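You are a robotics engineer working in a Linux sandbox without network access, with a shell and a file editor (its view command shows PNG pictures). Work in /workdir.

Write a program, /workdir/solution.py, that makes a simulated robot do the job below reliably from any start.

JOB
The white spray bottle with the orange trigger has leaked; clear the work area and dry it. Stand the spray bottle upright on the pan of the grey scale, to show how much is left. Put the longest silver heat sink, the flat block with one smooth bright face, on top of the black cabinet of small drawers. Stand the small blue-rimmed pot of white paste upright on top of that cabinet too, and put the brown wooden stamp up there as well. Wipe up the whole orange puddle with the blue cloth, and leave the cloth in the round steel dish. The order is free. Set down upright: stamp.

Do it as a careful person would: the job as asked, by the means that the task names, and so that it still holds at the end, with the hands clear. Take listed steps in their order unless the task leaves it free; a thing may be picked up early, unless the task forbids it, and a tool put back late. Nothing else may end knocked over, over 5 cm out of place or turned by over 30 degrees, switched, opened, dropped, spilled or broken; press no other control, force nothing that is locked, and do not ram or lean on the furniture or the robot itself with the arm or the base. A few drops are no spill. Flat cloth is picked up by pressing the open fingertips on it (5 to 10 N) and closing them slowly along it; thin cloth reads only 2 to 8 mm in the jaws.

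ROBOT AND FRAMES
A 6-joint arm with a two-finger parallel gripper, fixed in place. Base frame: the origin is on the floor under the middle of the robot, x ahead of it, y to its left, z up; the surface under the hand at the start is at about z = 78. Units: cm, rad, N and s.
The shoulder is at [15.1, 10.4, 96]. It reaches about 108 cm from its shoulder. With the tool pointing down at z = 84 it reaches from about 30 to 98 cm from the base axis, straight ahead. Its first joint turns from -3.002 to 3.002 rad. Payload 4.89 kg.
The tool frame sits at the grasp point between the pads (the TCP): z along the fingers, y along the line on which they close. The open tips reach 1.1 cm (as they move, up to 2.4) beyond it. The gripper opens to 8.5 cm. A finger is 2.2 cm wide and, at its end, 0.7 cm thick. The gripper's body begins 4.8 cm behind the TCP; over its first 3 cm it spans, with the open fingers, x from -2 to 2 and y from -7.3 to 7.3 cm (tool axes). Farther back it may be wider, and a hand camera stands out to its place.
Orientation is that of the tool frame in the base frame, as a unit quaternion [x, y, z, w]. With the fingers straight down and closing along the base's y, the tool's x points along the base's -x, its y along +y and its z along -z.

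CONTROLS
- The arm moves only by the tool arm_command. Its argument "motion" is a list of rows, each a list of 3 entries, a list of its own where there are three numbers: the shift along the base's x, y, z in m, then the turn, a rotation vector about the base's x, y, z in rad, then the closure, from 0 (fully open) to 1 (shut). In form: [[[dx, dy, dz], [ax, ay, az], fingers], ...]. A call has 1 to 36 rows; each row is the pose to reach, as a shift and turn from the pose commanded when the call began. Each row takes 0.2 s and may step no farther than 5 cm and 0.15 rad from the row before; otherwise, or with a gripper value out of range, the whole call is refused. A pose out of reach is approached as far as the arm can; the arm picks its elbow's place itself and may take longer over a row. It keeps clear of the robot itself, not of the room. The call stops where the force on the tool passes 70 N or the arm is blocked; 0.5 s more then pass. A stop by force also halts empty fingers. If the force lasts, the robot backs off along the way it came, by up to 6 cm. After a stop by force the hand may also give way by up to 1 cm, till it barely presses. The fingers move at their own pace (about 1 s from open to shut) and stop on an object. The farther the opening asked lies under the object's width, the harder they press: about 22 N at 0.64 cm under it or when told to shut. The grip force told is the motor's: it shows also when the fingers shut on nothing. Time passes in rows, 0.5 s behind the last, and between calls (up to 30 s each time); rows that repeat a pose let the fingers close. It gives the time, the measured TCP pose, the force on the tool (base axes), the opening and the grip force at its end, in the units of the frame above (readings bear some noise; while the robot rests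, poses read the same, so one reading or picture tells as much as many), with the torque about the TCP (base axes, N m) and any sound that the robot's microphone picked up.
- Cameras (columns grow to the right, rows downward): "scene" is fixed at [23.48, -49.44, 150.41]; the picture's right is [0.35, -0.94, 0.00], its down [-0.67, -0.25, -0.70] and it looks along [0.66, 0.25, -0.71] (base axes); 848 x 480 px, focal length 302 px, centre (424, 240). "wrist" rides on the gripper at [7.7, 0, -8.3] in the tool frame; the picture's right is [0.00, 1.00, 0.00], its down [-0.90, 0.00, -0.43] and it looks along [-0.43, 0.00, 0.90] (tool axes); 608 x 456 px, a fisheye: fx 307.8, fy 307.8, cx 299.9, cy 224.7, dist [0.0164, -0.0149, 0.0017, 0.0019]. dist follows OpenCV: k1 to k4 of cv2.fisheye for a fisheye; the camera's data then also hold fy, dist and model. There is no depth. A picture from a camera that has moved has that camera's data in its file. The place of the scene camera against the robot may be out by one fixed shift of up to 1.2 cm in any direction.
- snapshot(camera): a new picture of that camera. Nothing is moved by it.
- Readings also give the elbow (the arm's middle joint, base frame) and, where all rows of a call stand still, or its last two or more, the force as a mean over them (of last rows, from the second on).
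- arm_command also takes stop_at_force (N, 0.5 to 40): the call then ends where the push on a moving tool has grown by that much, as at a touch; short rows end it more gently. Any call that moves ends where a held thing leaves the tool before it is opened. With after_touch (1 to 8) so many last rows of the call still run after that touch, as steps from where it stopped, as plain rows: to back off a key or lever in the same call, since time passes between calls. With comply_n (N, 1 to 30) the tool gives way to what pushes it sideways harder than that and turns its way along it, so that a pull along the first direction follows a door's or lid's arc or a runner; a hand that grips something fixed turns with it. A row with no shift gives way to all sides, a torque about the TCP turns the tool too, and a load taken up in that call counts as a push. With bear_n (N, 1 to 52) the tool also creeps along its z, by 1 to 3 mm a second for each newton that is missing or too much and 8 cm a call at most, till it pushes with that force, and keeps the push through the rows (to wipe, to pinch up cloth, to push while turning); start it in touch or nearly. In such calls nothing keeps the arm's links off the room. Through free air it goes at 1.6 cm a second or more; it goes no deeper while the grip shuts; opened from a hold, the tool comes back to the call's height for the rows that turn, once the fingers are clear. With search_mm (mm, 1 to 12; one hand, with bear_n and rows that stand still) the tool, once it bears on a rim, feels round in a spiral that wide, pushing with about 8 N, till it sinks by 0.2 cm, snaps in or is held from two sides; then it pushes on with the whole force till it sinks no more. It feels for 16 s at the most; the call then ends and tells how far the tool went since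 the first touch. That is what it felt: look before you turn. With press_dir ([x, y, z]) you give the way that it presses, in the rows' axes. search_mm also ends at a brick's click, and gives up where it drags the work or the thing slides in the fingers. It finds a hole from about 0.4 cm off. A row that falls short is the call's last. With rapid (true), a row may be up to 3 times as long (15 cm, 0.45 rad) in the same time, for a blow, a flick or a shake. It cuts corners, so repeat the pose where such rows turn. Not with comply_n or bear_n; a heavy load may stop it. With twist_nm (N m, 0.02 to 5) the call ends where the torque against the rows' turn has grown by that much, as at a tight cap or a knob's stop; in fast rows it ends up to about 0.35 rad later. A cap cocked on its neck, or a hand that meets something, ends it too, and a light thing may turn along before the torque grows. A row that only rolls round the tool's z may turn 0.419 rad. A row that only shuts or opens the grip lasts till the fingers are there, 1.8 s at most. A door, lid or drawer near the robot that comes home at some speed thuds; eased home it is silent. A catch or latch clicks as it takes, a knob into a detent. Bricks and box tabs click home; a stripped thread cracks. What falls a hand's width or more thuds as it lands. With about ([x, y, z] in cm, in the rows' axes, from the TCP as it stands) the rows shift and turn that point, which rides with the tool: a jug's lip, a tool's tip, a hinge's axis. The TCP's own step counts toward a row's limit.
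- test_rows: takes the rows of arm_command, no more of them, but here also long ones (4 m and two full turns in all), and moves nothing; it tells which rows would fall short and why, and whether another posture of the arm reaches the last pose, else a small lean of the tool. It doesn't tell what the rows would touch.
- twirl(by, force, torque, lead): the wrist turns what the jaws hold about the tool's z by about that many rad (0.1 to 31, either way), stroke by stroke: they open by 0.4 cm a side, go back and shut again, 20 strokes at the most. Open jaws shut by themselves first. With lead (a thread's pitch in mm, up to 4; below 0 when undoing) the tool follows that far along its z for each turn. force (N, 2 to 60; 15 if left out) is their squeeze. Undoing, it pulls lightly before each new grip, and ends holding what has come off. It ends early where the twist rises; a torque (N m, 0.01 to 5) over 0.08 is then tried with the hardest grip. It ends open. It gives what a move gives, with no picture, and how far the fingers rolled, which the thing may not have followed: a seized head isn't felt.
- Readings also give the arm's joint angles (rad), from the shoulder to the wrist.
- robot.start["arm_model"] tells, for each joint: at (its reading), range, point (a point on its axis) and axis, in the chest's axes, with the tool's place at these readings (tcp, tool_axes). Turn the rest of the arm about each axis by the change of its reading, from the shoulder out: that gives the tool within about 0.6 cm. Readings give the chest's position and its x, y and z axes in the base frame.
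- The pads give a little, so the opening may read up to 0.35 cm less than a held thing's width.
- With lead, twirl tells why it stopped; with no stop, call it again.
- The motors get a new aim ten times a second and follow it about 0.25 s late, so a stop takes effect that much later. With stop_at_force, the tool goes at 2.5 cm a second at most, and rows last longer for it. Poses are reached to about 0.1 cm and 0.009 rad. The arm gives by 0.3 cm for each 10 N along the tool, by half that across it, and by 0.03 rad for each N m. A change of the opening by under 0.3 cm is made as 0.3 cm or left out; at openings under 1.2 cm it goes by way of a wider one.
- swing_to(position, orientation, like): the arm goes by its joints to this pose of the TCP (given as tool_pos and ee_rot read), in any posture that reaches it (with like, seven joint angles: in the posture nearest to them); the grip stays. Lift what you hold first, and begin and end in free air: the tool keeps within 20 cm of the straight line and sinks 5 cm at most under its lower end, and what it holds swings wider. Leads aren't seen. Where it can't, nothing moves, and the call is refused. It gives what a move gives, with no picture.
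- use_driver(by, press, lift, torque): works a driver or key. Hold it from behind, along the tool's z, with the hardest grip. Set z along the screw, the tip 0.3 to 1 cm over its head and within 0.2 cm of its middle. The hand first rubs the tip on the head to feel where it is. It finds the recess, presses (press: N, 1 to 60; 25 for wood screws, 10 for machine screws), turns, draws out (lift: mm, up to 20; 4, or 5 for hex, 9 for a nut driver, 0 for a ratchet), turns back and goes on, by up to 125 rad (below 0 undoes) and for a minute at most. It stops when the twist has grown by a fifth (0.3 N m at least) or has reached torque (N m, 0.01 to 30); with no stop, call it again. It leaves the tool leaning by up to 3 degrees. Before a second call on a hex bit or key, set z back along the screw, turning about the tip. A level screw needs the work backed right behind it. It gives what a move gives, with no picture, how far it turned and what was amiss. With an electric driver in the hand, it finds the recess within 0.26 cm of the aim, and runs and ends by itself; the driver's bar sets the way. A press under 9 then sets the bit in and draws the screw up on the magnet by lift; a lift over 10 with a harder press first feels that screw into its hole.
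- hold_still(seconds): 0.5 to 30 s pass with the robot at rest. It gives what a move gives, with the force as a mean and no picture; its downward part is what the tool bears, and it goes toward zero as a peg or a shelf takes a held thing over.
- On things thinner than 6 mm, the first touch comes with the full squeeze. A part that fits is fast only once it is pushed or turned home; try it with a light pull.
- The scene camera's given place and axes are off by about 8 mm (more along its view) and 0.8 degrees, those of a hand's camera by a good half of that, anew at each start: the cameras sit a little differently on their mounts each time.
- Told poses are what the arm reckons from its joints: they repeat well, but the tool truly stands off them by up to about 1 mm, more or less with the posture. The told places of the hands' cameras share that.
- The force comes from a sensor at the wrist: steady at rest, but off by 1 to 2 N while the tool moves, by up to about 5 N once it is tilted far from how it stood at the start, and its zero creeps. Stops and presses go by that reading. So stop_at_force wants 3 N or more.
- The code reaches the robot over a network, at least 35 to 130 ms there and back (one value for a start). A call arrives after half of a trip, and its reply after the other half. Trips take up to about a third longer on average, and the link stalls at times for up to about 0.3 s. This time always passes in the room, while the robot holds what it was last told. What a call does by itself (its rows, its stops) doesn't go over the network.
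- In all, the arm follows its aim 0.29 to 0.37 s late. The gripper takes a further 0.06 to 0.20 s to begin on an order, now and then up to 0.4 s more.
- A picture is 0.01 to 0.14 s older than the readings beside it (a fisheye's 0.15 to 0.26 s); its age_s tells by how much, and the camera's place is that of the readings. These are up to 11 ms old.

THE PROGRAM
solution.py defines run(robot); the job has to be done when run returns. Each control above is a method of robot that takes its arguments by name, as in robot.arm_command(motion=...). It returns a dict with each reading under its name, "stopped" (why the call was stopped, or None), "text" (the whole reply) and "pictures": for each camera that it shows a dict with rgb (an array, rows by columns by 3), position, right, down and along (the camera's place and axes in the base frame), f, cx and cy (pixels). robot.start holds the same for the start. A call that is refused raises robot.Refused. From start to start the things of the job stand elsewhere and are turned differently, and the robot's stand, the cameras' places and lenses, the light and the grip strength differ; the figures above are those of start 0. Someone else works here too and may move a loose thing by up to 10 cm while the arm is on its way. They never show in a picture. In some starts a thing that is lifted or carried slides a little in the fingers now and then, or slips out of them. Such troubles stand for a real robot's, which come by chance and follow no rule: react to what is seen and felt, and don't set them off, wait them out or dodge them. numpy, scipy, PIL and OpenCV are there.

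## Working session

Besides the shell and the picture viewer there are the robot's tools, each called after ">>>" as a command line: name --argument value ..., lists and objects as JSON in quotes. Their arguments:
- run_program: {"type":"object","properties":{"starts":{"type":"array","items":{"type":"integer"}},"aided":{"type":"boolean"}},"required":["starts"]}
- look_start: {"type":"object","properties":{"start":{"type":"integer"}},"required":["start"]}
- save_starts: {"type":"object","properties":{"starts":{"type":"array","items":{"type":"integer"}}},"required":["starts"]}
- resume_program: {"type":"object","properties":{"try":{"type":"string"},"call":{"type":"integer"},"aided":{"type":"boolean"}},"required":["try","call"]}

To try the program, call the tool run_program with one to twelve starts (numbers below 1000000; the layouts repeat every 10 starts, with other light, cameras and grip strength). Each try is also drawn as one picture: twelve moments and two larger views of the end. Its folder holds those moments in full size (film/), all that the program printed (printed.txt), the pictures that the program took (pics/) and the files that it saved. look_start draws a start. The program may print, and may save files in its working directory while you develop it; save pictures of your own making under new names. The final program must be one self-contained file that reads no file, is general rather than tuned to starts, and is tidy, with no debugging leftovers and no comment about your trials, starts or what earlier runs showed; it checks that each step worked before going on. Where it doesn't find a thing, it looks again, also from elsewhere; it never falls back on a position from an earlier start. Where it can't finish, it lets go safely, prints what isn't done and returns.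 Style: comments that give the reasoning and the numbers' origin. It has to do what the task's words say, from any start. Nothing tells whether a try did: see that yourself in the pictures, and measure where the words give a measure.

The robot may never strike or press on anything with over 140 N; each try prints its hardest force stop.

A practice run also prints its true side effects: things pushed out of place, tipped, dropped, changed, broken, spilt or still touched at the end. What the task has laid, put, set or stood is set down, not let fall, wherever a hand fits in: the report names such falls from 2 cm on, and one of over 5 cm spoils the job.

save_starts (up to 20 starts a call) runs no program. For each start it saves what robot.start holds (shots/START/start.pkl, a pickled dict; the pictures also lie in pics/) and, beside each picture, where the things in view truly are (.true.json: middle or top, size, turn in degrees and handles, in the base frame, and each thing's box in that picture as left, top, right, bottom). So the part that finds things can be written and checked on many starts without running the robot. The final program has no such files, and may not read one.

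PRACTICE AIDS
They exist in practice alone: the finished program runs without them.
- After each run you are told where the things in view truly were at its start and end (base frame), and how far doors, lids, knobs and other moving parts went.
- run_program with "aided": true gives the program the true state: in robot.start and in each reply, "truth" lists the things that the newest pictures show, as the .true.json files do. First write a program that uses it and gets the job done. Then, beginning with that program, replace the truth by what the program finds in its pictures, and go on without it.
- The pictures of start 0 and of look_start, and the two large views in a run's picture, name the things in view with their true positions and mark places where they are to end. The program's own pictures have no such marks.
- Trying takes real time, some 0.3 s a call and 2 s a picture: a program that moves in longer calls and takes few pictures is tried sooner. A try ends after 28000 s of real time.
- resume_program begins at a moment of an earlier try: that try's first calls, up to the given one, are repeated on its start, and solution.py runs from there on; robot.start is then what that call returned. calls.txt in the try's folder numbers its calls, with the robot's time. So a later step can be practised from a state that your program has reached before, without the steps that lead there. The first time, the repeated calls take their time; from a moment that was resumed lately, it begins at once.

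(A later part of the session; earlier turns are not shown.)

```bash
cd /workdir && cat src/calib.py src/scene.py
```

```text
def bench_texture(view, grid):
    """The bare bench's mottle as seen from above, freed of light and shade; 0 elsewhere."""
    bare = cv2.morphologyEx(view.colour["bench"], cv2.MORPH_CLOSE, np.ones((5, 5), np.uint8))
    bare = cv2.erode(bare & view.free, np.ones((7, 7), np.uint8))
    image, bare = view.sample(grid.at(BENCH_Z), np.log(view.rgb.sum(2, dtype=np.float32) + 6), bare)
    bare = bare.astype(np.float32)

    def blurred(sigma):
        return cv2.GaussianBlur(image * bare, (0, 0), sigma) / (cv2.GaussianBlur(bare, (0, 0), sigma) + 1e-6)

    mottle = blurred(0.9) - blurred(3.5)
    bare[ndimage.maximum_filter(abs(mottle) * bare, 5) > 0.12] = 0      # edges, not mottle
    return np.clip(mottle, -0.04, 0.04) * bare, bare


def calibrate(camera, views, grid):
    """Finds the camera's mounting error: the one that makes all views agree on the bench's mottle.

    Returns the number of patches that agree.
    """
    half, reach = round(4.5 / grid.cell), round(2.6 / grid.cell)       # 9 cm patches, sought within 2.6 cm
    textures = [bench_texture(view, grid) for view in views]
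    pairs = []
    for (a, (mottle_a, bare_a)), (b, (mottle_b, bare_b)) in itertools.combinations(zip(views, textures), 2):
        both = cv2.blur(bare_a * bare_b, (2 * half + 1,) * 2)
        places = []
        for row, column in itertools.product(*(range(half + reach, n - half - reach, half) for n in both.shape)):
            if both[row, column] < 0.65:
                continue
            patch = mottle_a[row - half:row + half + 1, column - half:column + half + 1]
            around = mottle_b[row - half - reach:row + half + reach + 1,
                              column - half - reach:column + half + reach + 1]
            fit = cv2.matchTemplate(around, patch, cv2.TM_CCORR_NORMED)
            i, j = np.unravel_index(fit.argmax(), fit.shape)
            if fit[i, j] > 0.35 and 0 < min(i, j) and max(i, j) < 2 * reach:
                peak = [(line[0] - line[2]) / (2 * (line[0] + line[2] - 2 * line[1]))      # parabola's top
                        for line in (fit[i - 1:i + 2, j], fit[i, j - 1:j + 2])]
                here = grid.xy[row, column]
                places.append([[*here, BENCH_Z], [*(here + (np.add((i, j), peak) - reach) * grid.cell), BENCH_Z]])
        if places:
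            places = np.array(places)
            pairs.append((a, a.project(places[:, 0]), b, b.project(places[:, 1])))

    def misfit(error):
        camera.shift, camera.turn = error[:3], Rotation.from_rotvec(np.radians(error[3:])).as_matrix()
        apart = [(a.on_level(in_a, BENCH_Z) - b.on_level(in_b, BENCH_Z))[:, :2].ravel() for a, in_a, b, in_b in pairs]
        return np.concatenate(apart + [0.1 * error])        # the error is known to be small

    error = np.zeros(6)
    for scale in (0.5, 0.1):
        error = least_squares(misfit, error, loss="cauchy", f_scale=scale).x
    return int((np.hypot(*misfit(error)[:-6].reshape(-1, 2).T) < 0.25).sum())


# --------------------------------------------------------------------------------------
# What is where
# --------------------------------------------------------------------------------------
# Two rows across the arm's reach; then a look ahead, at what stands by the wall, and a look back.
SURVEY = [pose(42, -32, HIGH), pose(42, 0, HIGH), pose(42, 30, HIGH),
          pose(62, 28, HIGH, 0, -5), pose(62, 0, HIGH, 0, -5), pose(62, -28, HIGH, 0, -5),
          pose(62, -12, HIGH + 3, 0, 22), pose(62, 12, HIGH + 3, 0, 22), pose(60, 0, HIGH, -150)]
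# Other places and headings, for what the first pictures didn't show.
SECOND_SURVEY = [pose(55, -22, HIGH, -90), pose(52, 8, HIGH, -90, 10), pose(52, 30, HIGH, 60),
                 pose(55, 0, HIGH, 70), pose(48, -15, HIGH, 0, 12), pose(66, 15, HIGH, 0, 12)]
REACH = box((15, 115), (-65, 80), (0,))


class Scene:
    """Takes the pictures and keeps what they have shown."""

    def __init__(self, arm):
        self.arm = arm
        self.camera = Camera(arm.robot.start["pictures"]["wrist"])
        self.views = []         # all that were taken with an empty hand
        self.things = {}
        self.bench = REACH      # the corners of the bench's top
        self.clutter = None     # the obstacles as they stood before anything was touched

    def look(self, at=None, z=HIGH):
        if at is not None:
            self.arm.travel(at, z)
        self.arm.settle()
        picture = self.arm.robot.snapshot(camera="wrist")["pictures"]["wrist"]
        view = View(self.camera, picture, self.arm.reading)
        if self.arm.holding:        # the cloth hides what is behind it
            view.free &= 1 - cv2.dilate(view.colour["cloth"], np.ones((11, 11), np.uint8))
        else:
            self.views.append(view)
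        return view

    def vantage(self, place, side=0.0):
        """A pose high over the bench from which the camera faces this place, seen from `side` cm to its left."""
        best = np.array([place[0] - 9, place[1] + side, HIGH])
        for share in np.linspace(0, 1, 21):
            p = best + share * (HUB - best)
            # The camera sits 8 cm before and above the TCP and looks 25 degrees ahead of the fingers.
            ahead = math.degrees(math.atan2(place[0] - p[0] + 8, HIGH + 8 - place[2]))
            at = Pose(p, 0.0, float(np.clip(ahead - 25, -15, 12)))
            if self.arm.kinematics.reaches(at):
                break
        return at

    def look_at(self, place, spread=10.0):
        """Two views of a place, from either side."""
        sides = sorted((-spread, spread), key=lambda side: abs(place[1] + side - self.arm.pose.p[1]))
        return [self.look(self.vantage(place, side)) for side in sides]

    def survey(self):
        """Calibrates the camera, finds the bench and notes whatever the first pictures show."""
        for poses in (SURVEY, SECOND_SURVEY):
            for at in poses:
                self.look(at)
            grid = Grid(REACH, 1.0)
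            teal = ndimage.binary_opening(grid.share(self.views, "teal", BENCH_Z)[0] > 0.7, iterations=2)
            if teal.any():
                # Things on the bench cut it into pieces; gaps of up to 16 cm are bridged.
                teal &= largest_patch(ndimage.binary_dilation(teal, iterations=8))
                self.bench = cv2.boxPoints(cv2.minAreaRect(grid.xy[teal].astype(np.float32)))
                if calibrate(self.camera, self.views, Grid(self.bench, 0.2)) >= 100:
                    break
        else:
            raise Failed("the pictures don't agree on the bench")
        for shape in (CABINET, SCALE, DISH, BOTTLE, SINK, POT, STAMP):
            self.seek(shape, self.views)
        self.find(CABINET)      # from afar its black top is hard to tell from its shadow
        self.clutter = Obstacles(self)

    def seek(self, shape, views):
        """Searches these views for the thing, on the bench and on its goal; notes it if it is there."""
        found = [self._refined(self.things[shape.name], views)] if shape.name in self.things else []
        grid = Grid(self.bench, 0.5)
        supports = [(grid, BENCH_Z)]
        for base in self.things.values():
            if base.shape in (CABINET, SCALE) and base.shape is not shape:
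                grid.inside &= ~grid.covered(base.points)
                if shape in GOALS and GOALS[shape].base is base.shape:
                    supports.append((Grid(base.points, 0.5), base.top))
        # Once the hand has been at work, the thing may have fallen over.
        forms = [shape] + [form for form in FALLEN if form.name == shape.name and self.clutter]
        found += [search(form, views, *support) for form in forms for support in supports]
        found = [thing for thing in found if thing.shape is shape or not self.clutter.is_unknown(thing.p)]
        return self._note(max(found, key=lambda thing: thing.merit))

    def confirm(self, thing, views):
        """The thing as these views show it close to its expected place, or None if it isn't there."""
        return self._note(self._refined(thing, views))

    @staticmethod
    def _refined(thing, views):
        return refine(thing, best_views(thing, views, 4), 0.6)

    def _note(self, thing):
        if thing.merit < 0:
            return None
        period = thing.shape.period or 360
        self.things[thing.shape.name] = thing._replace(yaw=(thing.yaw + period / 2) % period - period / 2)
        return self.things[thing.shape.name]

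    def find(self, shape):
        """Where the thing is now: looks where it was last seen, then over the whole bench."""
        last, views, thing = self.things.get(shape.name), [], None
        if last:
            views = self.look_at(last.p + (0, 0, last.shape.mark[1][2]))
            thing = self.seek(shape, views)
        for poses in (SURVEY[:8], SECOND_SURVEY):
            if not thing:
                views += [self.look(at) for at in poses]
                thing = self.seek(shape, views)
        if not thing:
            self.things.pop(shape.name, None)
            raise Failed(f"the {shape.name} can't be found")
        if thing.shape is not shape:    # it takes views from well aside to tell which way round it lies
            thing = self.seek(shape, views[-2:] + self.look_at(thing.p, 20)) or thing
        return thing


class Obstacles:
    """How far any point is from what the hand must not touch while it goes for the target.

    A cell over the bench counts as taken unless some picture shows the bench, the cloth or the
    puddle right through it. That covers the fan and the small parts, which have no model. Higher
    than 25 cm the pictures overlap too little; what reaches so high is taken to be as tall as the fan.
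    """
    CELL = 0.75

    def __init__(self, scene, target=None):
        self.kinematics, self.cabinet = scene.arm.kinematics, scene.things[CABINET.name]
        self.views = scene.views[:len(SURVEY)] + scene.views[len(SURVEY):][-6:]
        self.grid = grid = Grid(scene.bench, self.CELL)
        self.levels = np.arange(BENCH_Z + 1.2, BENCH_Z + 50, self.CELL)
        taken = self._unseen()
        # Over the things that have a model, the model knows better.
        outlines = [thing.points for thing in scene.things.values()
                    if thing.shape is not CABINET and not (target and thing.shape.name == target.shape.name)]
        outlines.append(self.cabinet.world(box((-8.8, 7.4), (-19.4, 19.4), (30,))))     # with its handles
        for points in outlines + ([target.points] if target else []):
            taken[:, grid.covered(points, 1.2)] = False
        # Nothing floats, but what is over 12 cm tall may overhang its foot by 7 cm.
        standing = ndimage.binary_opening(np.logical_and.accumulate(taken), np.ones((1, 2, 2)))
        tall = standing[self.levels > BENCH_Z + 12][0]
        taken = standing | taken & (ndimage.distance_transform_edt(~tall, self.CELL) < 7)
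        self.unknown = standing[0]
        for points in outlines:
            taken[self.levels < points[:, 2].max()] |= grid.covered(points)
        self.bare = grid.inside & ~taken.any(0)
        self.distance = ndimage.distance_transform_edt(~taken, self.CELL) - self.CELL / 2

    def _unseen(self):
        """The cells, level by level, that no picture sees through."""
        seen = self.levels[self.levels < BENCH_Z + 25]
        cells = np.vstack([self.grid.at(z) for z in seen])
        taken = np.ones(cells.shape[:2], bool)
        for view in self.views:
            empty = (view.colour["bench"] | view.colour["cloth"] | view.colour["orange"]) & view.free
            empty = cv2.morphologyEx(empty, cv2.MORPH_OPEN, np.ones((5, 5), np.uint8))
            taken &= view.sample(cells, empty)[0] == 0
        taken = taken.reshape(len(seen), *self.grid.inside.shape)
        taken = taken[np.minimum(np.arange(len(self.levels)), len(seen) - 1)]
        taken[self.levels > BENCH_Z + 41] = False
        taken &= ndimage.binary_erosion(self.grid.inside, iterations=4)
        # Shiny flanks mirror the bench, so low things are filled in down from their tops.
        low = self.levels < BENCH_Z + 7
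        taken[low] = np.logical_or.accumulate(taken[low][::-1])[::-1]
        return taken

    def _under(self, mask, places):
        """The mask's values at these places (x, y)."""
        return ndimage.map_coordinates(mask, ((places - self.grid.low) / self.CELL).T, order=0)

    def is_unknown(self, place):
        """Whether something that has no model stands at this place."""
        return self._under(self.unknown, place[None, :2])[0]

    def clearance(self, balls):
        """For each ball (x, y, z, radius), the room between it and the nearest obstacle."""
        index = np.column_stack([balls[:, 2] - self.levels[0], balls[:, :2] - self.grid.low]) / self.CELL
        inner = np.clip(index, 0, np.array(self.distance.shape) - 1)
        beyond = np.linalg.norm(index - inner, axis=1) * self.CELL
        things = np.hypot(ndimage.map_coordinates(self.distance, inner.T, order=1), beyond)
        # The wall is right behind the cabinet. From 26 cm above it, hooks stand out as far as its middle.
        x, _, z = ((balls[:, :3] - self.cabinet.p) @ turn_z(self.cabinet.yaw)).T
        hooks = np.hypot(np.maximum(-x, 0), np.maximum(30 + 26 - z, 0))
        bench = np.where(balls[:, 3] > 1, z, np.inf)        # only the fingertips belong close to it
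        return np.min([things, 9 - x, hooks, bench], axis=0) - balls[:, 3]

    def crowding(self, path, load=None):
        """A cost of these poses: 0 with 2.5 cm of room all round, near 4 at a touch, infinite out of reach.

        `load` holds balls that ride with the tool, in its axes.
        """
        balls = [self.kinematics.links(at) for at in path]
        if any(links is None for links in balls):
            return math.inf
        balls += [hand_balls(at, FULL_GAP) for at in path]
        if load is not None:
            balls += [np.column_stack([at.p + load[:, :3] @ at.rot.T, load[:, 3]]) for at in path]
        room = self.clearance(np.vstack(balls))
        return 3 * max(0, 1 - room.min()) + 0.3 * max(0, 2.5 - room.min()) + 0.1 * np.maximum(1 - room, 0).sum()

    def places_to_pass(self, start, end):
        """Places between two points, the best first: a short way with little standing under it."""
        crowded = ndimage.distance_transform_edt(self.bare, self.CELL) < 5

        def cost(place):
            return sum(np.linalg.norm(b - a) * (1 + 4 * self._under(crowded, np.linspace(a, b, 20)).mean())
                       for a, b in ((start[:2], place), (place, end[:2])))

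        return sorted(self.grid.xy[::5, ::5].reshape(-1, 2), key=cost)[:8]

    def open_place(self, near, radius, shun):
        """The place closest to `near` with `radius` of bare bench around it, free of the colours to shun."""
        bare = self.bare.copy()
        for colour in shun:
            bare &= self.grid.share(self.views, colour, BENCH_Z)[0] < 0.4
        lack = np.maximum(radius - ndimage.distance_transform_edt(np.pad(bare, 1), self.CELL)[1:-1, 1:-1], 0)
        cost = 20 * lack + np.linalg.norm(self.grid.xy - near[:2], axis=2)
        return np.append(self.grid.xy.reshape(-1, 2)[cost.argmin()], BENCH_Z)
```

```bash
cd /workdir && cat src/job.py src/cloth_v1.txt
```

```text
# --------------------------------------------------------------------------------------
# Moving the solid things
# --------------------------------------------------------------------------------------
class Goal(NamedTuple):
    base: Shape             # what the thing is put on
    spots: tuple            # places on that, in its own axes, in the order of preference


# The pan's middle is 1.8 cm behind the scale's. Spots 13 cm apart leave room for the open fingers.
GOALS = {
    BOTTLE: Goal(SCALE, ((1.8, 0),)),
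    POT: Goal(CABINET, ((-0.5, -13), (-0.5, 0), (-0.5, 13))),
    STAMP: Goal(CABINET, ((-0.5, 13), (-0.5, 0), (-0.5, -13))),
    SINK: Goal(CABINET, ((0, 0), (0, -13), (0, 13))),
}


class Grip(NamedTuple):
    """How a shape is taken."""
    hold: tuple             # the point between the pads, in the shape's axes
    width: float            # of the shape between the jaws
    every: float            # the jaws fit at every so many degrees round it
    leans: tuple            # of the hand, in the order of preference
    turn: float = 0         # about the jaws' line, to bring a fallen shape up


# The bottle hangs from its head, behind the trigger. What goes on the cabinet is held with a lean:
# an upright hand would hardly reach there, and the wrist would meet the hooks on the wall.
# A fallen thing is brought up by swinging the hand from its lean over to the other side. Near the
# bench that can end at -66 degrees, or with the camera underneath at 50 (60 for the tall bottle).
LEANS = (22, 28, 35)
GRIPS = {
    BOTTLE: Grip((-0.6, 0, 21.2), 2.4, 180, (0, 12, -12)),
    POT: Grip((0, 0, 1.7), 6.3, 15, LEANS),
    STAMP: Grip((0, 0, 5.5), 2.4, 15, LEANS),
    SINK: Grip((0, 0, 1.4), 5.8, 180, LEANS),
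    BOTTLE_LEFT: Grip((-3.5, 0, 2.6), 8.0, 360, (-30,), 91),
    BOTTLE_RIGHT: Grip((-3.5, 0, 2.6), 8.0, 360, (-30,), 91),
    STAMP_FLAT: Grip((2.5, 0, 1.3), 2.4, 360, (28, -40), 90),
    STAMP_ON_EDGE: Grip((2.5, 0, 1.4), 2.4, 360, (40, -52), 106),
    POT_ON_SIDE: Grip((0.4, 0, 3.2), 6.3, 360, (28, -45), 90),
    POT_UPSIDE_DOWN: Grip((0, 0, 1.7), 6.3, 45, (28, -45), 90),
    SINK_ON_SIDE: Grip((0, 0, 3.8), 2.8, 180, (28, -40), 90),
    SINK_ON_END: Grip((0.2, 0, 7.5), 5.8, 360, (28, -45), 90),
    SINK_UPSIDE_DOWN: Grip((0, 0, 1.4), 5.8, 180, (28, -40), 90),
}
STANDOFF = 9.0      # the hand lines up this far back along its fingers
TRIES = 12


def setback(height, lean, width):
    """How far back from a hold at this height the TCP stays, for the pads' corners to clear the support by 0.4 cm."""
    cos, sin = math.cos(math.radians(lean)), abs(math.sin(math.radians(lean)))
    return max(0.0, tip_reach(width) + (0.4 + 1.1 * sin - height) / cos)


class Mover:
    """Takes a solid thing to its goal, looking before every touch and after every release."""

    def __init__(self, scene, shape):
        self.scene, self.arm = scene, scene.arm
        self.shape, self.goal = shape, GOALS[shape]
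        self.task = f"the {shape.name} onto the {self.goal.base.name}"

    def arrived(self, thing):
        """Whether the thing stands on its goal, with its middle well inside the edges."""
        base = self.scene.things[self.goal.base.name]
        x, y, z = (thing.p - base.p) @ turn_z(base.yaw)
        if thing.shape is not self.shape or z < 1:
            return False
        if base.shape is SCALE:         # the pan is 14 cm square, the bottle's foot up to 8 cm wide
            return math.hypot(x - self.goal.spots[0][0], y) < 3.0
        return abs(x) < 4.0 and abs(y) < 16.0

    def run(self):
        """Returns whether the thing had to be moved."""
        if self.goal.base.name not in self.scene.things:
            self.scene.find(self.goal.base)
        thing = self.scene.find(self.shape)
        for attempt in range(TRIES + 1):
            if self.arrived(thing):
                return attempt > 0
            if attempt == TRIES:
                raise Failed(f"{TRIES} attempts didn't get it there")
            obstacles = Obstacles(self.scene, thing)
            try:
                thing = (self.deliver if thing.shape is self.shape else self.bring_up)(thing, obstacles)
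            except Lost:
                self.arm.set_gap(FULL_GAP)
                below = np.append(self.arm.pose.p[:2], thing.p[2])
                self.scene.things[self.shape.name], thing = thing._replace(p=below), None
            thing = thing or self.scene.find(self.shape)

    def grasps(self, thing, obstacles, lean, back, first):
        """(cost, pose) for each heading at which the jaws fit, counted from `first`."""
        grip = GRIPS[thing.shape]
        for yaw in np.arange(first % grip.every - 360, 360, grip.every):
            grasp = Pose(thing.world(grip.hold), yaw, lean).backed(back)
            ready = grasp.backed(STANDOFF)
            if self.arm.kinematics.reaches(grasp):
                above = [ready.toward(self.arm.raised(ready), share) for share in (0.25, 0.5, 1)]
                yield obstacles.crowding([grasp, grasp.backed(3), ready] + above) + abs(yaw) / 200, grasp

    def deliver(self, thing, obstacles):
        """Carries the upright thing to its goal; returns it as seen there, or None if it has to be found anew."""
        arm, scene, grip = self.arm, self.scene, GRIPS[thing.shape]
        options = [(cost + abs(lean - grip.leans[0]) / 10, grasp) for lean in grip.leans for cost, grasp in
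                   self.grasps(thing, obstacles, lean, setback(grip.hold[2], lean, grip.width), thing.yaw)]
        grasp = self.pick(thing, cheapest(options))
        if not grasp:
            return None
        down, placed = self.target(grasp)
        over = down.shifted(z=7)
        carry = max(over.p[2], grasp.p[2] + 10)     # 10 cm under its foot clear the dish and the small parts
        arm.travel(over, carry, obstacles.places_to_pass(arm.pose.p, over.p))
        if self.goal.base is SCALE:                 # the scale is loose, too
            view = scene.look()
            view.hide(placed.points + (0, 0, 7))
            scene.confirm(scene.things[SCALE.name], [view]) or scene.seek(SCALE, [view])
            down, placed = self.target(grasp)
            arm.move(down.shifted(z=7))
        scene.things[self.shape.name] = placed
        self.set_down(down)
        return scene.confirm(placed, [scene.look()])

    def target(self, grasp):
        """The hand's pose, and the thing, once it stands on the first free spot of its goal."""
        base, thing = self.scene.things[self.goal.base.name], self.scene.things[self.shape.name]
        others = [other.p for other in self.scene.things.values() if other is not thing and other.p[2] > base.top - 1]
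        spot = max((base.world((x, y, base.top - base.p[2])) for x, y in self.goal.spots),
                   key=lambda spot: min([10.0] + [level_distance(spot, other) for other in others]))
        turn = (base.yaw if base.shape is CABINET else 0.0) - grasp.yaw
        down = Pose(spot + turn_z(turn) @ (grasp.p - thing.p), grasp.yaw + turn, grasp.lean)
        return down, Thing(self.shape, spot, thing.yaw + turn)

    def bring_up(self, thing, obstacles):
        """Turns a fallen thing up by a quarter turn and sets it on the open bench.

        Where it lies too close to something for that, it is first just moved there.
        """
        grip = GRIPS[thing.shape]
        place = obstacles.open_place((thing.p + HUB) / 2, 9, shun=("orange", "cloth"))
        options = []
        for lean, turn in [(lean, grip.turn) for lean in grip.leans] + [(0, 0), (25, 0), (-25, 0)]:
            after = lean - math.copysign(turn, lean)
            # The shape's +x goes up. So the hand heads that way if it swings forward, else the other way.
            height = -((thing.points - thing.world(grip.hold)) @ turn_z(thing.yaw) @ turn_y(turn))[:, 2].min()
            back = max(setback(grip.hold[2], lean, grip.width), setback(height, after, grip.width))
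            firsts = [thing.yaw + 180 * (lean > 0)] if turn else [thing.yaw, thing.yaw + 180]
            grasps = [option for first in firsts for option in self.grasps(thing, obstacles, lean, back, first)]
            for cost, grasp in sorted(grasps, key=lambda option: option[0])[:2]:
                load = np.column_stack([(thing.points[::5] - grasp.p) @ grasp.rot, np.zeros(len(thing.points[::5]))])
                carry = max(grasp.p[2], BENCH_Z + height) + 12
                for yaw in range(-180, 181, 30):
                    down = Pose(place + (0, 0, height), yaw, after).backed(back)
                    start, end = grasp.backed(5).at_height(carry), down.at_height(carry)
                    away = down.backed(STANDOFF)
                    total = (cost + obstacles.crowding([start.toward(end, k / 6) for k in range(7)], load)
                             + obstacles.crowding([down, away, away.shifted(z=12)]))
                    options.append((total + abs(yaw - grasp.yaw) / 200 + (0 if turn else 4), (grasp, down, carry)))
        grasp, down, carry = cheapest(options)
        if self.pick(thing, grasp):
            self.arm.travel(down.shifted(z=7), carry)
            self.scene.things[self.shape.name] = Thing(self.shape, place)
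            self.set_down(down)

    def pick(self, thing, grasp):
        """Lifts the thing off its support; returns the grasp, or None if it has to be found anew."""
        arm, scene = self.arm, self.scene
        # Someone may move it while the hand is on its way, so look from above and again from close by.
        for near in (False, True):
            ready = grasp.backed(STANDOFF)
            view = scene.look(ready, ready.p[2]) if near else scene.look(arm.raised(ready))
            seen = scene.confirm(thing, [view])
            turn = wrap(2 * (seen.yaw - thing.yaw)) / 2 if seen else 0
            if not seen or level_distance(seen.p, thing.p) > 1.5 or abs(turn) > 15:
                return None
            thing, grasp = seen, Pose(seen.p + turn_z(turn) @ (grasp.p - thing.p), grasp.yaw + turn, grasp.lean)
        if arm.move(grasp.backed(5), grasp, step=0.5, stop_at_force=10) and arm.pose.p[2] > grasp.p[2] + 0.4:
            arm.move(grasp.backed(STANDOFF), step=2)
            return None
        arm.grip()
        if abs(arm.gap - GRIPS[thing.shape].width) > 0.7:
            arm.set_gap(FULL_GAP)
            arm.move(grasp.backed(STANDOFF), step=2)
            return None
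        # Close to the cabinet the drawers' handles overhang the thing: draw it out from under them.
        clear, cabinet = grasp.shifted(z=0.5), scene.things[CABINET.name]
        x, y, z = ((thing.points - cabinet.p) @ turn_z(cabinet.yaw)).T
        if z.min() < 1 and abs(y).min() < 20:
            clear = clear._replace(p=clear.p - max(0.0, x.max() + 11) * turn_z(cabinet.yaw)[:, 0])
        arm.move(grasp.shifted(z=0.5), clear, clear.backed(5), step=1)
        return grasp

    def set_down(self, down):
        """Lowers the held thing till its support takes it (it may have slid in the fingers) and lets go."""
        arm = self.arm
        if not (arm.move(down.shifted(z=2.5), step=1, stop_at_force=4)
                or arm.move(down.shifted(z=-1.5), step=0.12, stop_at_force=5)):
            raise Failed("nothing is there to bear it")
        arm.set_gap(FULL_GAP)
        arm.move(arm.pose.backed(STANDOFF), step=2)


def cheapest(options):
    """The choice with the least cost among (cost, choice) pairs."""
    cost, choice = min(options, key=lambda option: option[0], default=(math.inf, None))
    if cost == math.inf:
        raise Failed("it is out of reach")
    return choice


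# --------------------------------------------------------------------------------------
# The cloth and the puddle
# --------------------------------------------------------------------------------------
CLOTH_HIGH = BENCH_Z + 30       # held by its middle, the 32 cm cloth hangs 23 cm at most
WAD_REACH = 12.0                # pinched cloth that spreads no farther than this fits into the dish
PINCH_AHEAD = 1.5


class Wiper:
    """Gathers the cloth into a wad, wipes up the puddle with it and leaves it in the dish.

    Spread out, or merely hanging from its middle, the cloth is too large for the 13 cm dish.
    """

    def __init__(self, scene):
        self.scene, self.arm = scene, scene.arm
        self.grid = Grid(scene.bench, 0.25)
        self.puddle = self.wet_cells(scene.views[:len(SURVEY)])
        self.cloth = self.cloth_cells(scene.views[:len(SURVEY)])

    def cloth_cells(self, views, z=BENCH_Z + 1):
        """The places (x, y) that the cloth covers."""
        share, seen = self.grid.share(views, "cloth", z)
        blue = ndimage.binary_opening((share > 0.6) & (seen >= 2), iterations=2)
        return self.grid.xy[ndimage.binary_fill_holes(largest_patch(blue))]

    def wet_cells(self, views):
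        """The places (x, y) where the bench is orange from every side; the stamp has that colour, too."""
        share, seen = self.grid.share(views, "orange", BENCH_Z)
        wet = (share > 0.6) & (seen >= 1)
        for thing in self.scene.things.values():
            wet &= ~self.grid.covered(thing.points, 2.0)
        return self.grid.xy[wet]

    def find_cloth(self):
        scene = self.scene
        if len(self.cloth):
            self.cloth = self.cloth_cells(scene.look_at(np.append(self.cloth.mean(0), BENCH_Z)))
        for poses in (SURVEY[:6], SECOND_SURVEY):
            if len(self.cloth) * self.grid.cell ** 2 < 40:      # even the tightest wad covers twice that
                self.cloth = self.cloth_cells([scene.look(at) for at in poses])
        if len(self.cloth) * self.grid.cell ** 2 < 40:
            raise Failed("the cloth can't be found")

    def run(self):
        laid = False
        for _ in range(TRIES):
            self.find_cloth()
            middle = self.cloth.mean(0)
            spread = np.percentile(np.linalg.norm(self.cloth - middle, axis=1), 99)
            P('  cloth', middle.round(1), 'area', len(self.cloth) / 16, 'spread', round(spread, 1), self.cloth.min(0), self.cloth.max(0), 'wet', len(self.puddle) / 16)
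            if spread > WAD_REACH and not laid:
                laid = self.gather(middle)
            elif self.pinch(middle + (PINCH_AHEAD * laid, 0)):
                laid = False
                if self.dry() and self.stow():
                    return
        raise Failed("the cloth isn't in the dish")

    def pinch(self, place):
        """Presses the open fingertips on the cloth, shuts them slowly along it and lifts it."""
        arm = self.arm
        arm.set_gap(FULL_GAP)
        at = pose(*place, BENCH_Z)
        arm.travel(at.shifted(z=10), CLOTH_HIGH)
        arm.move(at, step=0.4, stop_at_force=6)
        closures = [0] * 3 + np.linspace(0.1, 1, 10).tolist() + [1] * 3
        arm.command([[[0, 0, 0], [0, 0, 0], closure] for closure in closures], bear_n=8)
        arm.closure = 1
        arm.move(at.at_height(CLOTH_HIGH), step=3)
        return arm.holding

    def gather(self, place):
        """Lifts the cloth by its middle and lays it down in a line, which folds it into a narrow fan."""
        arm = self.arm
        lane = Obstacles(self.scene).open_place(place, 15)
        if self.pinch(place):
            # Its hanging corners touch down first, and stay as the hand draws on and sinks.
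            start = Pose(lane + (-9, 0, 20))
            arm.travel(start, CLOTH_HIGH)
            if arm.holding:
                arm.move(start.shifted(8, 0, -10), start.shifted(20, 0, -16), step=2.5)
        laid = arm.holding
        arm.set_gap(FULL_GAP)
        arm.move(arm.pose.shifted(z=8))
        self.cloth = np.array([lane[:2] + (2, 0) if laid else arm.pose.p[:2]])
        return laid

    def look_past(self, place, side):
        """A view of a place from `side` cm to its left, which keeps the held cloth out of the way."""
        return self.scene.look(pose(place[0] + 6, place[1] + side, CLOTH_HIGH), CLOTH_HIGH)

    def dry(self):
        """Wipes until both sides show no more of the puddle; False if the cloth gets lost."""
        arm = self.arm
        for _ in range(5):
            if len(self.puddle):
                middle = self.puddle.mean(0)
                views = [self.look_past(middle, side) for side in (16, -16) if arm.holding]
                if not arm.holding:
                    self.cloth = np.array([arm.pose.p[:2]])
                    return False
                wet = self.wet_cells(views)
                self.puddle = wet[np.linalg.norm(wet - middle, axis=1) < 15]
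            P('  wet', len(self.puddle) / 16, self.puddle.mean(0) if len(self.puddle) else '')
            if not len(self.puddle):
                return True
            self.wipe()
        return True

    def wipe(self):
        """One turn round the puddle's edge, then a spiral inward, so that nothing is smeared out."""
        arm = self.arm
        (x, y), radius = cv2.minEnclosingCircle(self.puddle.astype(np.float32))
        radius = max(radius - 0.5, 1.5)
        start = pose(x + radius, y, BENCH_Z)
        arm.travel(start.shifted(z=16), CLOTH_HIGH)
        if arm.holding:
            arm.move(start.shifted(z=7), step=2)
        if arm.holding:
            arm.move(start, step=0.4, stop_at_force=5)
        turns = np.arange(0, 1 + radius / 2, 0.1)       # 2 cm from turn to turn: a fingertip's width
        radii, angles = np.minimum(radius, radius - 2 * (turns - 1)), 2 * np.pi * turns
        if arm.holding:
            arm.move(*(pose(x + r * math.cos(a), y + r * math.sin(a), arm.pose.p[2]) for r, a in zip(radii, angles)),
                     step=1.6, bear_n=8)
        arm.move(arm.pose.at_height(CLOTH_HIGH), step=3)

    def stow(self):
        arm, scene = self.arm, self.scene
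        dish = scene.things[DISH.name]
        view = self.look_past(dish.p, 16)
        dish = scene.confirm(dish, [view]) or scene.seek(DISH, [view]) or dish
        at = Pose(dish.p)
        if arm.holding:
            arm.travel(at.shifted(z=20), CLOTH_HIGH)
        if arm.holding:
            arm.move(at.shifted(z=10), step=2)
        if arm.holding:
            arm.move(at.shifted(z=4), step=0.5, stop_at_force=8)
        self.cloth = np.array([arm.pose.p[:2]])
        arm.set_gap(6)
        arm.move(arm.pose.shifted(z=12), step=2)
        arm.set_gap(FULL_GAP)
        views = scene.look_at(dish.p)
        cells = self.cloth_cells(views, BENCH_Z + 5)
        out = np.linalg.norm(cells - dish.p[:2], axis=1)
        P('  stowed', len(cells) / 16, [(out > r).sum() / 16 for r in (6.6, 7.5, 8.5, 10)])
        return True
```

```bash
cd /workdir && cat src/devwrap.py dev.py t9.py src/exp3.py src/exp2.py src/main_cloth.py src/main_rigid.py ev.py edit.py; ls runs/015_start0 runs/015_start6 runs/013_start12; du -sh runs
```

```text
# ---- development logging (not part of the final program)
import pickle, traceback, sys
_run = run
def run(robot):
    out = open('log.txt', 'w'); L = []; TRU = {}
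    def P(*x): print(*x, file=out, flush=True)
    globals()['P'] = P
    def who():
        f = sys._getframe(2); n = []
        while f:
            if f.f_code.co_name not in ('command', 'move', 'run', '<listcomp>', '<genexpr>', 'look') and f.f_globals is globals(): n.append(f.f_code.co_name)
            f = f.f_back
        return '<'.join(n[:3])
    class R:
        start = robot.start; Refused = robot.Refused; last = robot.start; n = 0
        def __getattr__(self, k):
            def call(**kw):
                r = getattr(robot, k)(**kw); self.n += 1
                if k == 'snapshot':
                    L.append(dict(pictures=r['pictures'], truth=r.get('truth', []), reading={a: self.last[a] for a in ('tool_pos', 'ee_rot', 'finger_gap')}, tag=who(), call=self.n))
                    P(f'#{self.n} view {len(L)-1}', who())
                    for t in r.get('truth', []):
                        if 'centre' in t and t['name'] in TRU and 'small heat' not in t['name'] and 'trigger' not in t['name'] and 'drawer' not in t['name'] and np.linalg.norm(np.subtract(t['centre'], TRU[t['name']])) > 0.3: P('  TRUE', t['name'], TRU[t['name']], '->', t['centre'], 'yaw', t.get('yaw'), 'tilt', t.get('tilt'), t.get('top_z', ''))
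                        if 'cloth' in t['name'] and 'steel dish' in TRU and np.hypot(*np.subtract(t['centre'], TRU['steel dish'])[:2]) < 12: P('  CLOTH', np.subtract(t['centre'], TRU['steel dish']).round(1), 'top', t['top_z'], [(round(float(np.hypot(*np.subtract(c, TRU['steel dish'])[:2])), 1), c[2]) for c in t['own_corners']])
                        if 'centre' in t: TRU[t['name']] = t['centre']
                elif 'tool_pos' in r:
                    self.last = r
                    extra = [l for l in r['text'].split('\n') if 'sound' in l or 'hear' in l or 'microph' in l]
                    if k != 'hold_still' or extra: P(f"#{self.n} {r['time_s']:.0f}s", who(), np.round(r['tool_pos'], 1).tolist(), 'Fz', r['force'][2], 'gap', r['finger_gap'], ('STOP ' + r['stopped'][:110]) if r['stopped'] else '', extra or '')
                return r
            return call
    note = Scene._note
    def _note(self, t):
        r = note(self, t); P('  note', t.shape.name, t.p.round(1).tolist(), round(t.yaw), round(t.score, 2), '' if r else 'REJECTED', getattr(t.shape, 'lie', '')); return r
    Scene._note = _note
    try: _run(R())
    except Exception: traceback.print_exc(file=out); traceback.print_exc(); out.flush()
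    pickle.dump(dict(start={k: v for k, v in robot.start.items()}, views=L), open('log.pkl', 'wb'))
import time,sys,os,pickle
exec(''.join(open('/workdir/src/'+f+'.py').read() for f in ('head','arm','vision','calib','scene','job','cloth') if os.path.exists('/workdir/src/'+f+'.py')))
from mont import mont
np.set_printoptions(precision=2,suppress=True,linewidth=200)
TN={'spray bottle':'bench cleaner bottle','heat sink':'long heat sink','paste pot':'thermal paste pot','stamp':'rubber stamp','steel dish':'steel dish','scale':'parts scale pan','cabinet':'small parts cabinet top'}
class Rb: pass
def load(d,survey=True):
    """-> scene (surveyed, replayed from the log), all views"""
    L=pickle.load(open(f'/workdir/runs/{d}/log.pkl','rb')); rb=Rb(); rb.start=L['start']; sc=Scene(Arm(rb)); T={}; V=[]
    for r in L['views']:
        T=dict(T,**{t['name']:t for t in r.get('truth',[])})
        v=View(sc.camera,r['pictures']['wrist'],r['reading']); v.tag=r['tag']; v.T=T; v.reading=r['reading']; v.call=r['call']; V.append(v)
    if survey:
        it=iter(V)
        def look(at=None,*a,**k):
            v=next(it); sc.views.append(v); return v
        sc.look=look; sc.survey()
    return sc,V
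def truth(shape,T):
    t=T[TN[shape.name]]; y=t['yaw']
    if shape is SCALE: return Thing(shape,np.array(t['top'])-[1.8,0,1.8],0)
    if shape is CABINET: return Thing(shape,np.array(t['top'])-[0,0,30],0)
    p=np.array(t['centre']); p[2]=t['foot_top_z'][0]
    if shape is BOTTLE: p=p+turn_z(y)@[1,0,0]
    if shape is STAMP: y+=90
    return Thing(shape,p,y)
def err(f,t):
    per=f.shape.period; e=(f.yaw-t.yaw+per/2)%per-per/2 if per else 0
    return f"{f.shape.name[-4:]} {f.score:.2f}({f.p[0]-t.p[0]:.1f},{f.p[1]-t.p[1]:.1f},{e:.0f})".replace('0.','.')
def draw(v,things=()):
    im=v.rgb[...,::-1].copy()
    for t in things:
        for c,p in t.shape.parts: cv2.polylines(im,[cv2.convexHull(v.project(t.world(p)).round().astype(np.int32))],True,(0,0,255),1)
    return im
def classes(v):
    im=np.zeros_like(v.rgb)
    for n,c in [('bench',(60,60,0)),('teal',(60,110,0)),('black',(30,30,60)),('grey',(150,150,150)),('light',(255,255,255)),('blue',(255,120,0)),('cloth',(255,0,0)),('orange',(0,128,255)),('display',(0,255,0))]: im[v.colour[n]>0]=c
    im[v.free==0]=v.rgb[v.free==0][:,::-1]//2+np.array([60,0,60],np.uint8)
    return im
from dev import *
P=print
NM={v:k for k,v in globals().items() if isinstance(v,Shape)}
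def fake(d):
    sc,V=load(d,False); it=iter(V[:9])
    def look(*a,**k):
        v=next(it); sc.views.append(v); return v
    sc.look=look; f=sc.find; sc.find=lambda s:None; sc.survey(); return sc,V
if __name__=='__main__':
  for s in (0,6):
    sc,V=fake(f'015_start{s}'); W=V[-12:]; g=Grid(sc.bench,.5)
    for n in ('scale','cabinet'): g.inside&=~g.covered(sc.things[n].points)
    for k,sh in enumerate((BOTTLE,SINK,POT,STAMP)):
        t0=time.time(); out=[]; c=W[0].T[TN[sh.name]]['centre']
        for f in [sh]+[f for f in FALLEN if f.name==sh.name]:
            t=search(f,W[3*k:3*k+2],g,78); t2=refine(t,[W[3*k+2]],.6)
            out.append(f"{NM[f]} {t.score:.2f}/{t2.score:.2f} d{level_distance(t.p,c):.1f} y{t.yaw:.0f}"+('U' if sc.clutter.is_unknown(t.p) else ''))
        print(s,' | '.join(out),round(time.time()-t0,1))
def run(robot):
    arm = Arm(robot); scene = Scene(arm); T = {}
    scene.survey()
    def tr():
        for t in robot.snapshot(camera='wrist')['truth']: T[t['name']] = t
        return T
    def at(n, z): return np.append(T[n]['centre'][:2], 78 + z)
    def regrip(g, to):
        arm.travel(g.backed(9), 112); arm.move(g, step=.5, stop_at_force=10); arm.set_gap(0); arm.move(g.shifted(z=12), step=2)
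        arm.move(to.shifted(z=10)); arm.move(to.shifted(z=-3), step=.4, stop_at_force=4); arm.set_gap(8.5); arm.move(arm.pose.backed(9), step=2); arm.move(arm.pose.at_height(112)); tr()
    def push(p, yaw, dist):
        d = turn_z(yaw)[:, 0]; y = (yaw + 90) % 180 - 90
        arm.travel(Pose(p - 5 * d + (0, 0, 8), y), 115); arm.set_gap(0); arm.move(Pose(p - 5 * d, y), step=1); arm.move(Pose(p + dist * d, y), step=.7); arm.move(arm.pose.at_height(112)); arm.set_gap(8.5); tr()
    arm.travel(pose(52, 0, HIGH)); tr()
    flip = T['bench cleaner bottle']['centre'][1] < -8
    push(at('bench cleaner bottle', 21), -43 if not flip else 25, 8)
    y = T['long heat sink']['yaw']; y = (y + 90) % 180 - 90
    if not flip: regrip(Pose(at('long heat sink', 2.6), y, 35), pose(60, 8, 85, 20, -70))
    regrip(Pose(at('thermal paste pot', 2.8), 0, 35), pose(68, 20, 81.5, 30, -55)._replace(yaw=-110))
    if flip:
        c = at('thermal paste pot', 3.4); regrip(Pose(c, -110 + 180, -40), pose(60, 15, 81, 70, 45))
    push(at('rubber stamp', 7.2), -100 if flip else 170, 4)
    for p in SURVEY[:8]: scene.look(p)
    for n in ('bench cleaner bottle', 'long heat sink', 'thermal paste pot', 'rubber stamp'):
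        scene.look_at(at(n, 1)); scene.look(Pose(at(n, 12), 0, 0), 115); P('STATE', T[n])


def run(robot):
    import os
    v = int(robot.start["pictures"]["wrist"]["rgb"].sum()) % 8
    try:
        for k in range(99):
            try: os.mkdir(f'/workdir/lock/{k}'); v = k; break
            except FileExistsError: pass
    except Exception as e: P('nolock', e)
    v = KEYS.get(int(robot.start["pictures"]["wrist"]["rgb"].sum()), v)
    arm = Arm(robot); scene = Scene(arm); P('VARIANT', v)
    T = {}
    def tr():
        for t in robot.snapshot(camera='wrist')['truth']: T[t['name']] = t
        return T
    arm.travel(pose(42, -30, HIGH)); tr(); arm.travel(pose(42, 30, HIGH)); tr()
    c = np.array(T['microfibre cloth']['centre']); c[2] = 78; d = np.array(T['steel dish']['centre']); d[2] = 78
    def cen(): 
        arm.move(arm.pose.at_height(105)); return np.append(tr()['microfibre cloth']['centre'][:2], 78)
    def rel(tag):
        t = tr()['microfibre cloth']; p = arm.pose.p
        P('REL', tag, 'gap', arm.gap, (t['centre'] - p).round(1).tolist(), (np.array(t['own_corners']) - p).round(0).astype(int).tolist(), (np.array(t['corners']) - p)[:, :2].round(0).astype(int).tolist())
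    def pinch(p, yaw=0, z=104):
        at = Pose(np.array(p, float), yaw)
        arm.move(at.at_height(max(90, arm.pose.p[2])), at.shifted(z=9)); arm.move(at.shifted(z=5), step=1, stop_at_force=6) or arm.move(at, step=0.4, stop_at_force=6)
        cl = [0] * 2 + np.linspace(0.1, 1, 10).tolist() + [1] * 2
        arm.command([[[0, 0, 0], [0, 0, 0], k] for k in cl], bear_n=8); arm.closure = 1
        arm.move(at.at_height(z), step=3); rel('pinch')
    def lay(pts, yaw=0):
        arm.move(*[Pose(c + p, yaw) for p in pts], step=2.5); arm.set_gap(8.5)
    base = [(-9, 0, 26), (-9, 0, 20), (-1, 0, 10), (11, 0, 4)]
    back = [(-9, 0, 26), (-9, 0, 20), (-1, 0, 10), (8, 0, 7), (8, 0, 11), (2, 0, 11), (-2, 0, 7)]
    path = [(0, 0, 20), (0, 0, 10)]
    if v in (0, 1, 4, 5, 7): pinch(c); lay(base)
    if v in (2, 3): pinch(c); lay(back)
    if v == 0: pinch(cen() + (-1, 0, 0)); path = [(8, 0, 24), (8, 0, 13), (4, 0, 10), (-1, 0, 8)]
    if v == 1: pinch(cen(), 90)
    if v == 2: pinch(cen())
    if v == 3: pinch(cen(), 90)
    if v == 4:
        pinch(cen(), 90); lay([(0, 8, 18), (0, 8, 13), (0, 2, 8), (0, -6, 5)], 90); pinch(cen(), 0)
    if v == 5:
        q = cen(); pinch(q + (6, 0, 0), 0, 90); arm.move(Pose(q + (0, 0, 11)), Pose(q + (-3, 0, 7)), step=2); arm.set_gap(8.5); pinch(cen())
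    if v == 7:
        pinch(cen()); arm.move(Pose(c + (0, 0, 8)), step=2); arm.move(Pose(c), step=.4, stop_at_force=5)
        arm.move(arm.pose._replace(yaw=-130), arm.pose._replace(yaw=-130).shifted(z=0), bear_n=8); arm.move(arm.pose.at_height(104)); rel('twist')
    if v == 6:
        pinch(c + (11, -11, 0), 45, 126); path = [(0, 0, 48), (0, 0, 40)] + [(2.5 * math.cos(t), 2.5 * math.sin(t), 36 - 26 * t / 12.6) for t in np.arange(0, 12.7, .6)] + [(0, 0, 10)]
    yaw = arm.pose.yaw
    if v != 6 and v != 7:
        arm.move(Pose(c + (2, 0, 8), yaw), step=3); arm.move(Pose(c + (2, 0, 0), yaw), step=.4, stop_at_force=5)
        arm.move(*[Pose(np.array([c[0] + 2 * math.cos(t), c[1] + 2 * math.sin(t), arm.pose.p[2]]), yaw) for t in np.arange(0, 6.3, .8)], step=1.6, bear_n=8)
        arm.move(arm.pose.at_height(104)); rel('wiped')
    if v == 7: yaw = -90
    top = 118 if v != 6 else 130
    if v == 6: yaw = 0; arm.move(pose(55, 10, 135)); top = 135; arm.move(pose(58, -30, 135))
    arm.move(arm.pose.at_height(top), Pose(d + (path[0][0], 0, top - 78), yaw)); rel('over')
    arm.move(*[Pose(d + p, yaw) for p in path], step=2)
    arm.move(Pose(d + (path[-1][0], 0, 3.5), yaw), step=0.5, stop_at_force=10)
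    arm.set_gap(6); arm.move(arm.pose.shifted(z=12), step=2)
    arm.set_gap(8.5)
    scene.look(Pose(d + (8, 0, 32)), 110); scene.look(Pose(d + (0, 20, 22)), 110)
    arm.travel(Pose(d + (0, 0, 13)), 100); arm.set_gap(3); arm.move(Pose(d + (0, 0, 3)), step=.5, stop_at_force=15); arm.move(Pose(d + (0, 0, 13)), step=2); arm.set_gap(8.5)
    scene.look(Pose(d + (8, 0, 32)), 110)


KEYS = {63733695: 0, 65008098: 1, 72906219: 2, 85320155: 3, 70702860: 4, 79516370: 5, 56091653: 6, 61312748: 7}
def run(robot):
    global PINCH_AHEAD
    scene = Scene(Arm(robot))
    scene.survey()
    PINCH_AHEAD = (0, 1.5, 3)[int(abs(robot.start["pictures"]["wrist"]["rgb"].sum())) % 3]
    P('AHEAD', PINCH_AHEAD)
    wiper = Wiper(scene)
    scene.find(CABINET)
    for shape in (BOTTLE, POT, STAMP, SINK):
        try:
            Mover(scene, shape).run()
        except Failed as error:
            print(f"Not done: {shape.name}: {error}")
    wiper.run()
    robot.snapshot(camera="wrist")


def run(robot):
    scene = Scene(Arm(robot))
    scene.survey()
    for shape in (BOTTLE, SINK, POT, STAMP):
        try:
            Mover(scene, shape).run()
        except Failed as error:
            print(f"Not done: {shape.name}: {error}")
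    scene.look_at(scene.things[CABINET.name].p + (0, 0, 30))
    scene.look_at(scene.things[SCALE.name].p + (0, 0, 10))
    for at in SURVEY[:6]: scene.look(at)
import sys,re,glob
# unusual events of a batch, briefly
for f in sorted(glob.glob(f'runs/{sys.argv[1]}_start*/log.txt')):
    out=[]
    for l in open(f):
        l=l.strip()
        l=l.replace('the force on the tool changed by as much as was asked; the commanded pose now lies on the r','force').replace('; the commanded pose is now the measured one','').replace('stopped in ','')
        if 'REJECTED' in l or 'heard' in l or ('STOP' in l and not re.search(r'(touch_down|pinch|lower|touch)\S* .*force',l)) or 'Error' in l: out.append(l[:200])
        elif 'TRUE' in l:
            m=re.search(r'-> \[(.*?), (.*?), (.*?)\] yaw \S+ tilt (\S+)',l); z=float(m[3])
            if 'cloth' in l: continue
            if not (m[4] in('0','1','2') and (z>108 or 'bottle' in l and z>90.5)): out.append(l[:200])
    print(f[5:-8]); [print('   ',o) for o in out[:int(sys.argv[2]) if len(sys.argv)>2 else 8]]
def sub(f,*pairs):
    s=open(f).read()
    for a,b in pairs:
        assert a in s,(f,a)
        s=s.replace(a,b)
    open(f,'w').write(s)
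def between(f,a,b,new):
    s=open(f).read(); i=s.index(a); j=s.index(b,i) if b else len(s)
    open(f,'w').write(s[:i]+new+s[j:])
runs/013_start12:
calls.txt
film.png
log.pkl
log.txt
printed.txt
solution.py

runs/015_start0:
calls.txt
film.png
log.pkl
log.txt
printed.txt
solution.py

runs/015_start6:
calls.txt
film.png
log.pkl
log.txt
printed.txt
solution.py
1.1G	runs
```

View /workdir/start0/pics/000_scene.png

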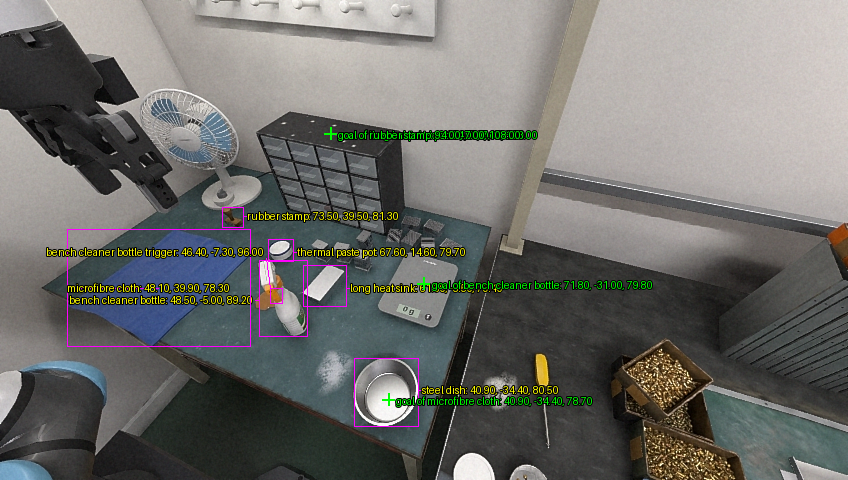

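```bash
cd /workdir && cat mont.py; ls -la runs/015_start0 runs/013_start12 runs/014_start0; nproc; free -g; time python3 t9.py
```

```text
import cv2,sys,numpy as np
def mont(files,cols,out,scale=1.0):
    ims=[cv2.imread(f) if isinstance(f,str) else f for f in files]
    h=max(i.shape[0] for i in ims); w=max(i.shape[1] for i in ims)
    rows=(len(ims)+cols-1)//cols
    M=np.zeros((rows*h,cols*w,3),np.uint8)
    for k,i in enumerate(ims):
        M[k//cols*h:k//cols*h+i.shape[0],k%cols*w:k%cols*w+i.shape[1]]=i
    if scale!=1: M=cv2.resize(M,None,fx=scale,fy=scale,interpolation=cv2.INTER_AREA if scale<1 else cv2.INTER_CUBIC)
    cv2.imwrite(out,M)
if __name__=='__main__':
    mont(sys.argv[4:],int(sys.argv[2]),sys.argv[1],float(sys.argv[3]))
runs/013_start12:
total 32776
drwxr-xr-x  2 agent agent     4096 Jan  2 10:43 .
drwxr-xr-x 52 agent agent     4096 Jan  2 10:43 ..
-rw-r--r--  1 agent agent     3523 Jan  1  1970 calls.txt
-rw-r--r--  1 agent agent  1361865 Jan  1  1970 film.png
-rw-r--r--  1 agent agent 32110829 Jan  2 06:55 log.pkl
-rw-r--r--  1 agent agent     9814 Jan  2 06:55 log.txt
-rw-r--r--  1 agent agent        0 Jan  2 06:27 printed.txt
-rw-r--r--  1 agent agent    58081 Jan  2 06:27 solution.py

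runs/014_start0:
total 11604
drwxr-xr-x  2 agent agent     4096 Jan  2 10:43 .
drwxr-xr-x 52 agent agent     4096 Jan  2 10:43 ..
-rw-r--r--  1 agent agent      965 Jan  1  1970 calls.txt
-rw-r--r--  1 agent agent  1395745 Jan  1  1970 film.png
-rw-r--r--  1 agent agent 10401758 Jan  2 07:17 log.pkl
-rw-r--r--  1 agent agent     3931 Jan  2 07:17 log.txt
-rw-r--r--  1 agent agent        0 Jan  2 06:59 printed.txt
-rw-r--r--  1 agent agent    61719 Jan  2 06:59 solution.py

runs/015_start0:
total 31184
drwxr-xr-x  2 agent agent     4096 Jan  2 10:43 .
drwxr-xr-x 52 agent agent     4096 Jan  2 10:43 ..
-rw-r--r--  1 agent agent     2653 Jan  1  1970 calls.txt
-rw-r--r--  1 agent agent  1409414 Jan  1  1970 film.png
-rw-r--r--  1 agent agent 30433997 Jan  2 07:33 log.pkl
-rw-r--r--  1 agent agent     5807 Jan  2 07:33 log.txt
-rw-r--r--  1 agent agent        0 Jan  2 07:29 printed.txt
-rw-r--r--  1 agent agent    59291 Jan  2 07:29 solution.py
2
               total        used        free      shared  buff/cache   available
Mem:               3           0           3           0           0           3
Swap:              0           0           0
0 BOTTLE 0.43/0.62 d6.2 y-67 | BOTTLE_LEFT 0.49/0.49 d1.0 y-60 | BOTTLE_RIGHT 0.71/0.71 d0.8 y-31 0.9
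0 SINK 0.74/0.00 d50.0 y-7 | SINK_ON_SIDE 0.78/0.87 d0.1 y-74 | SINK_ON_END 0.42/0.32 d26.6 y82 | SINK_UPSIDE_DOWN 0.76/0.43 d30.9 y-95 0.8
0 POT 0.17/0.00 d60.8 y0 | POT_ON_SIDE 0.61/0.86 d0.2 y-112 | POT_UPSIDE_DOWN 0.54/0.61 d9.8 y0 0.4
0 STAMP 0.66/0.52 d36.1 y37 | STAMP_FLAT 0.66/0.00 d62.8 y66 | STAMP_ON_EDGE 0.65/0.52 d36.1 y-76 0.4
6 BOTTLE 0.41/0.67 d12.8 y164 | BOTTLE_LEFT 0.74/0.71 d1.2 y-27 | BOTTLE_RIGHT 0.52/0.57 d1.0 y-29 1.0
6 SINK 0.99/0.99 d0.0 y-85 | SINK_ON_SIDE 0.64/0.43 d10.6 y-80 | SINK_ON_END 0.47/0.47 d17.2 y-78 | SINK_UPSIDE_DOWN 0.98/0.99 d0.1 y-85 0.8
6 POT 0.17/0.16 d16.7 y0 | POT_ON_SIDE 0.24/0.24 d1.7 y189 | POT_UPSIDE_DOWN 0.74/0.77 d0.1 y0 0.4
6 STAMP 0.69/0.52 d32.7 y41 | STAMP_FLAT 0.62/0.74 d0.6 y-98 | STAMP_ON_EDGE 0.65/0.00 d49.2 y-108 0.6
real	0m16.548s
user	0m16.014s
sys	0m0.581s
```

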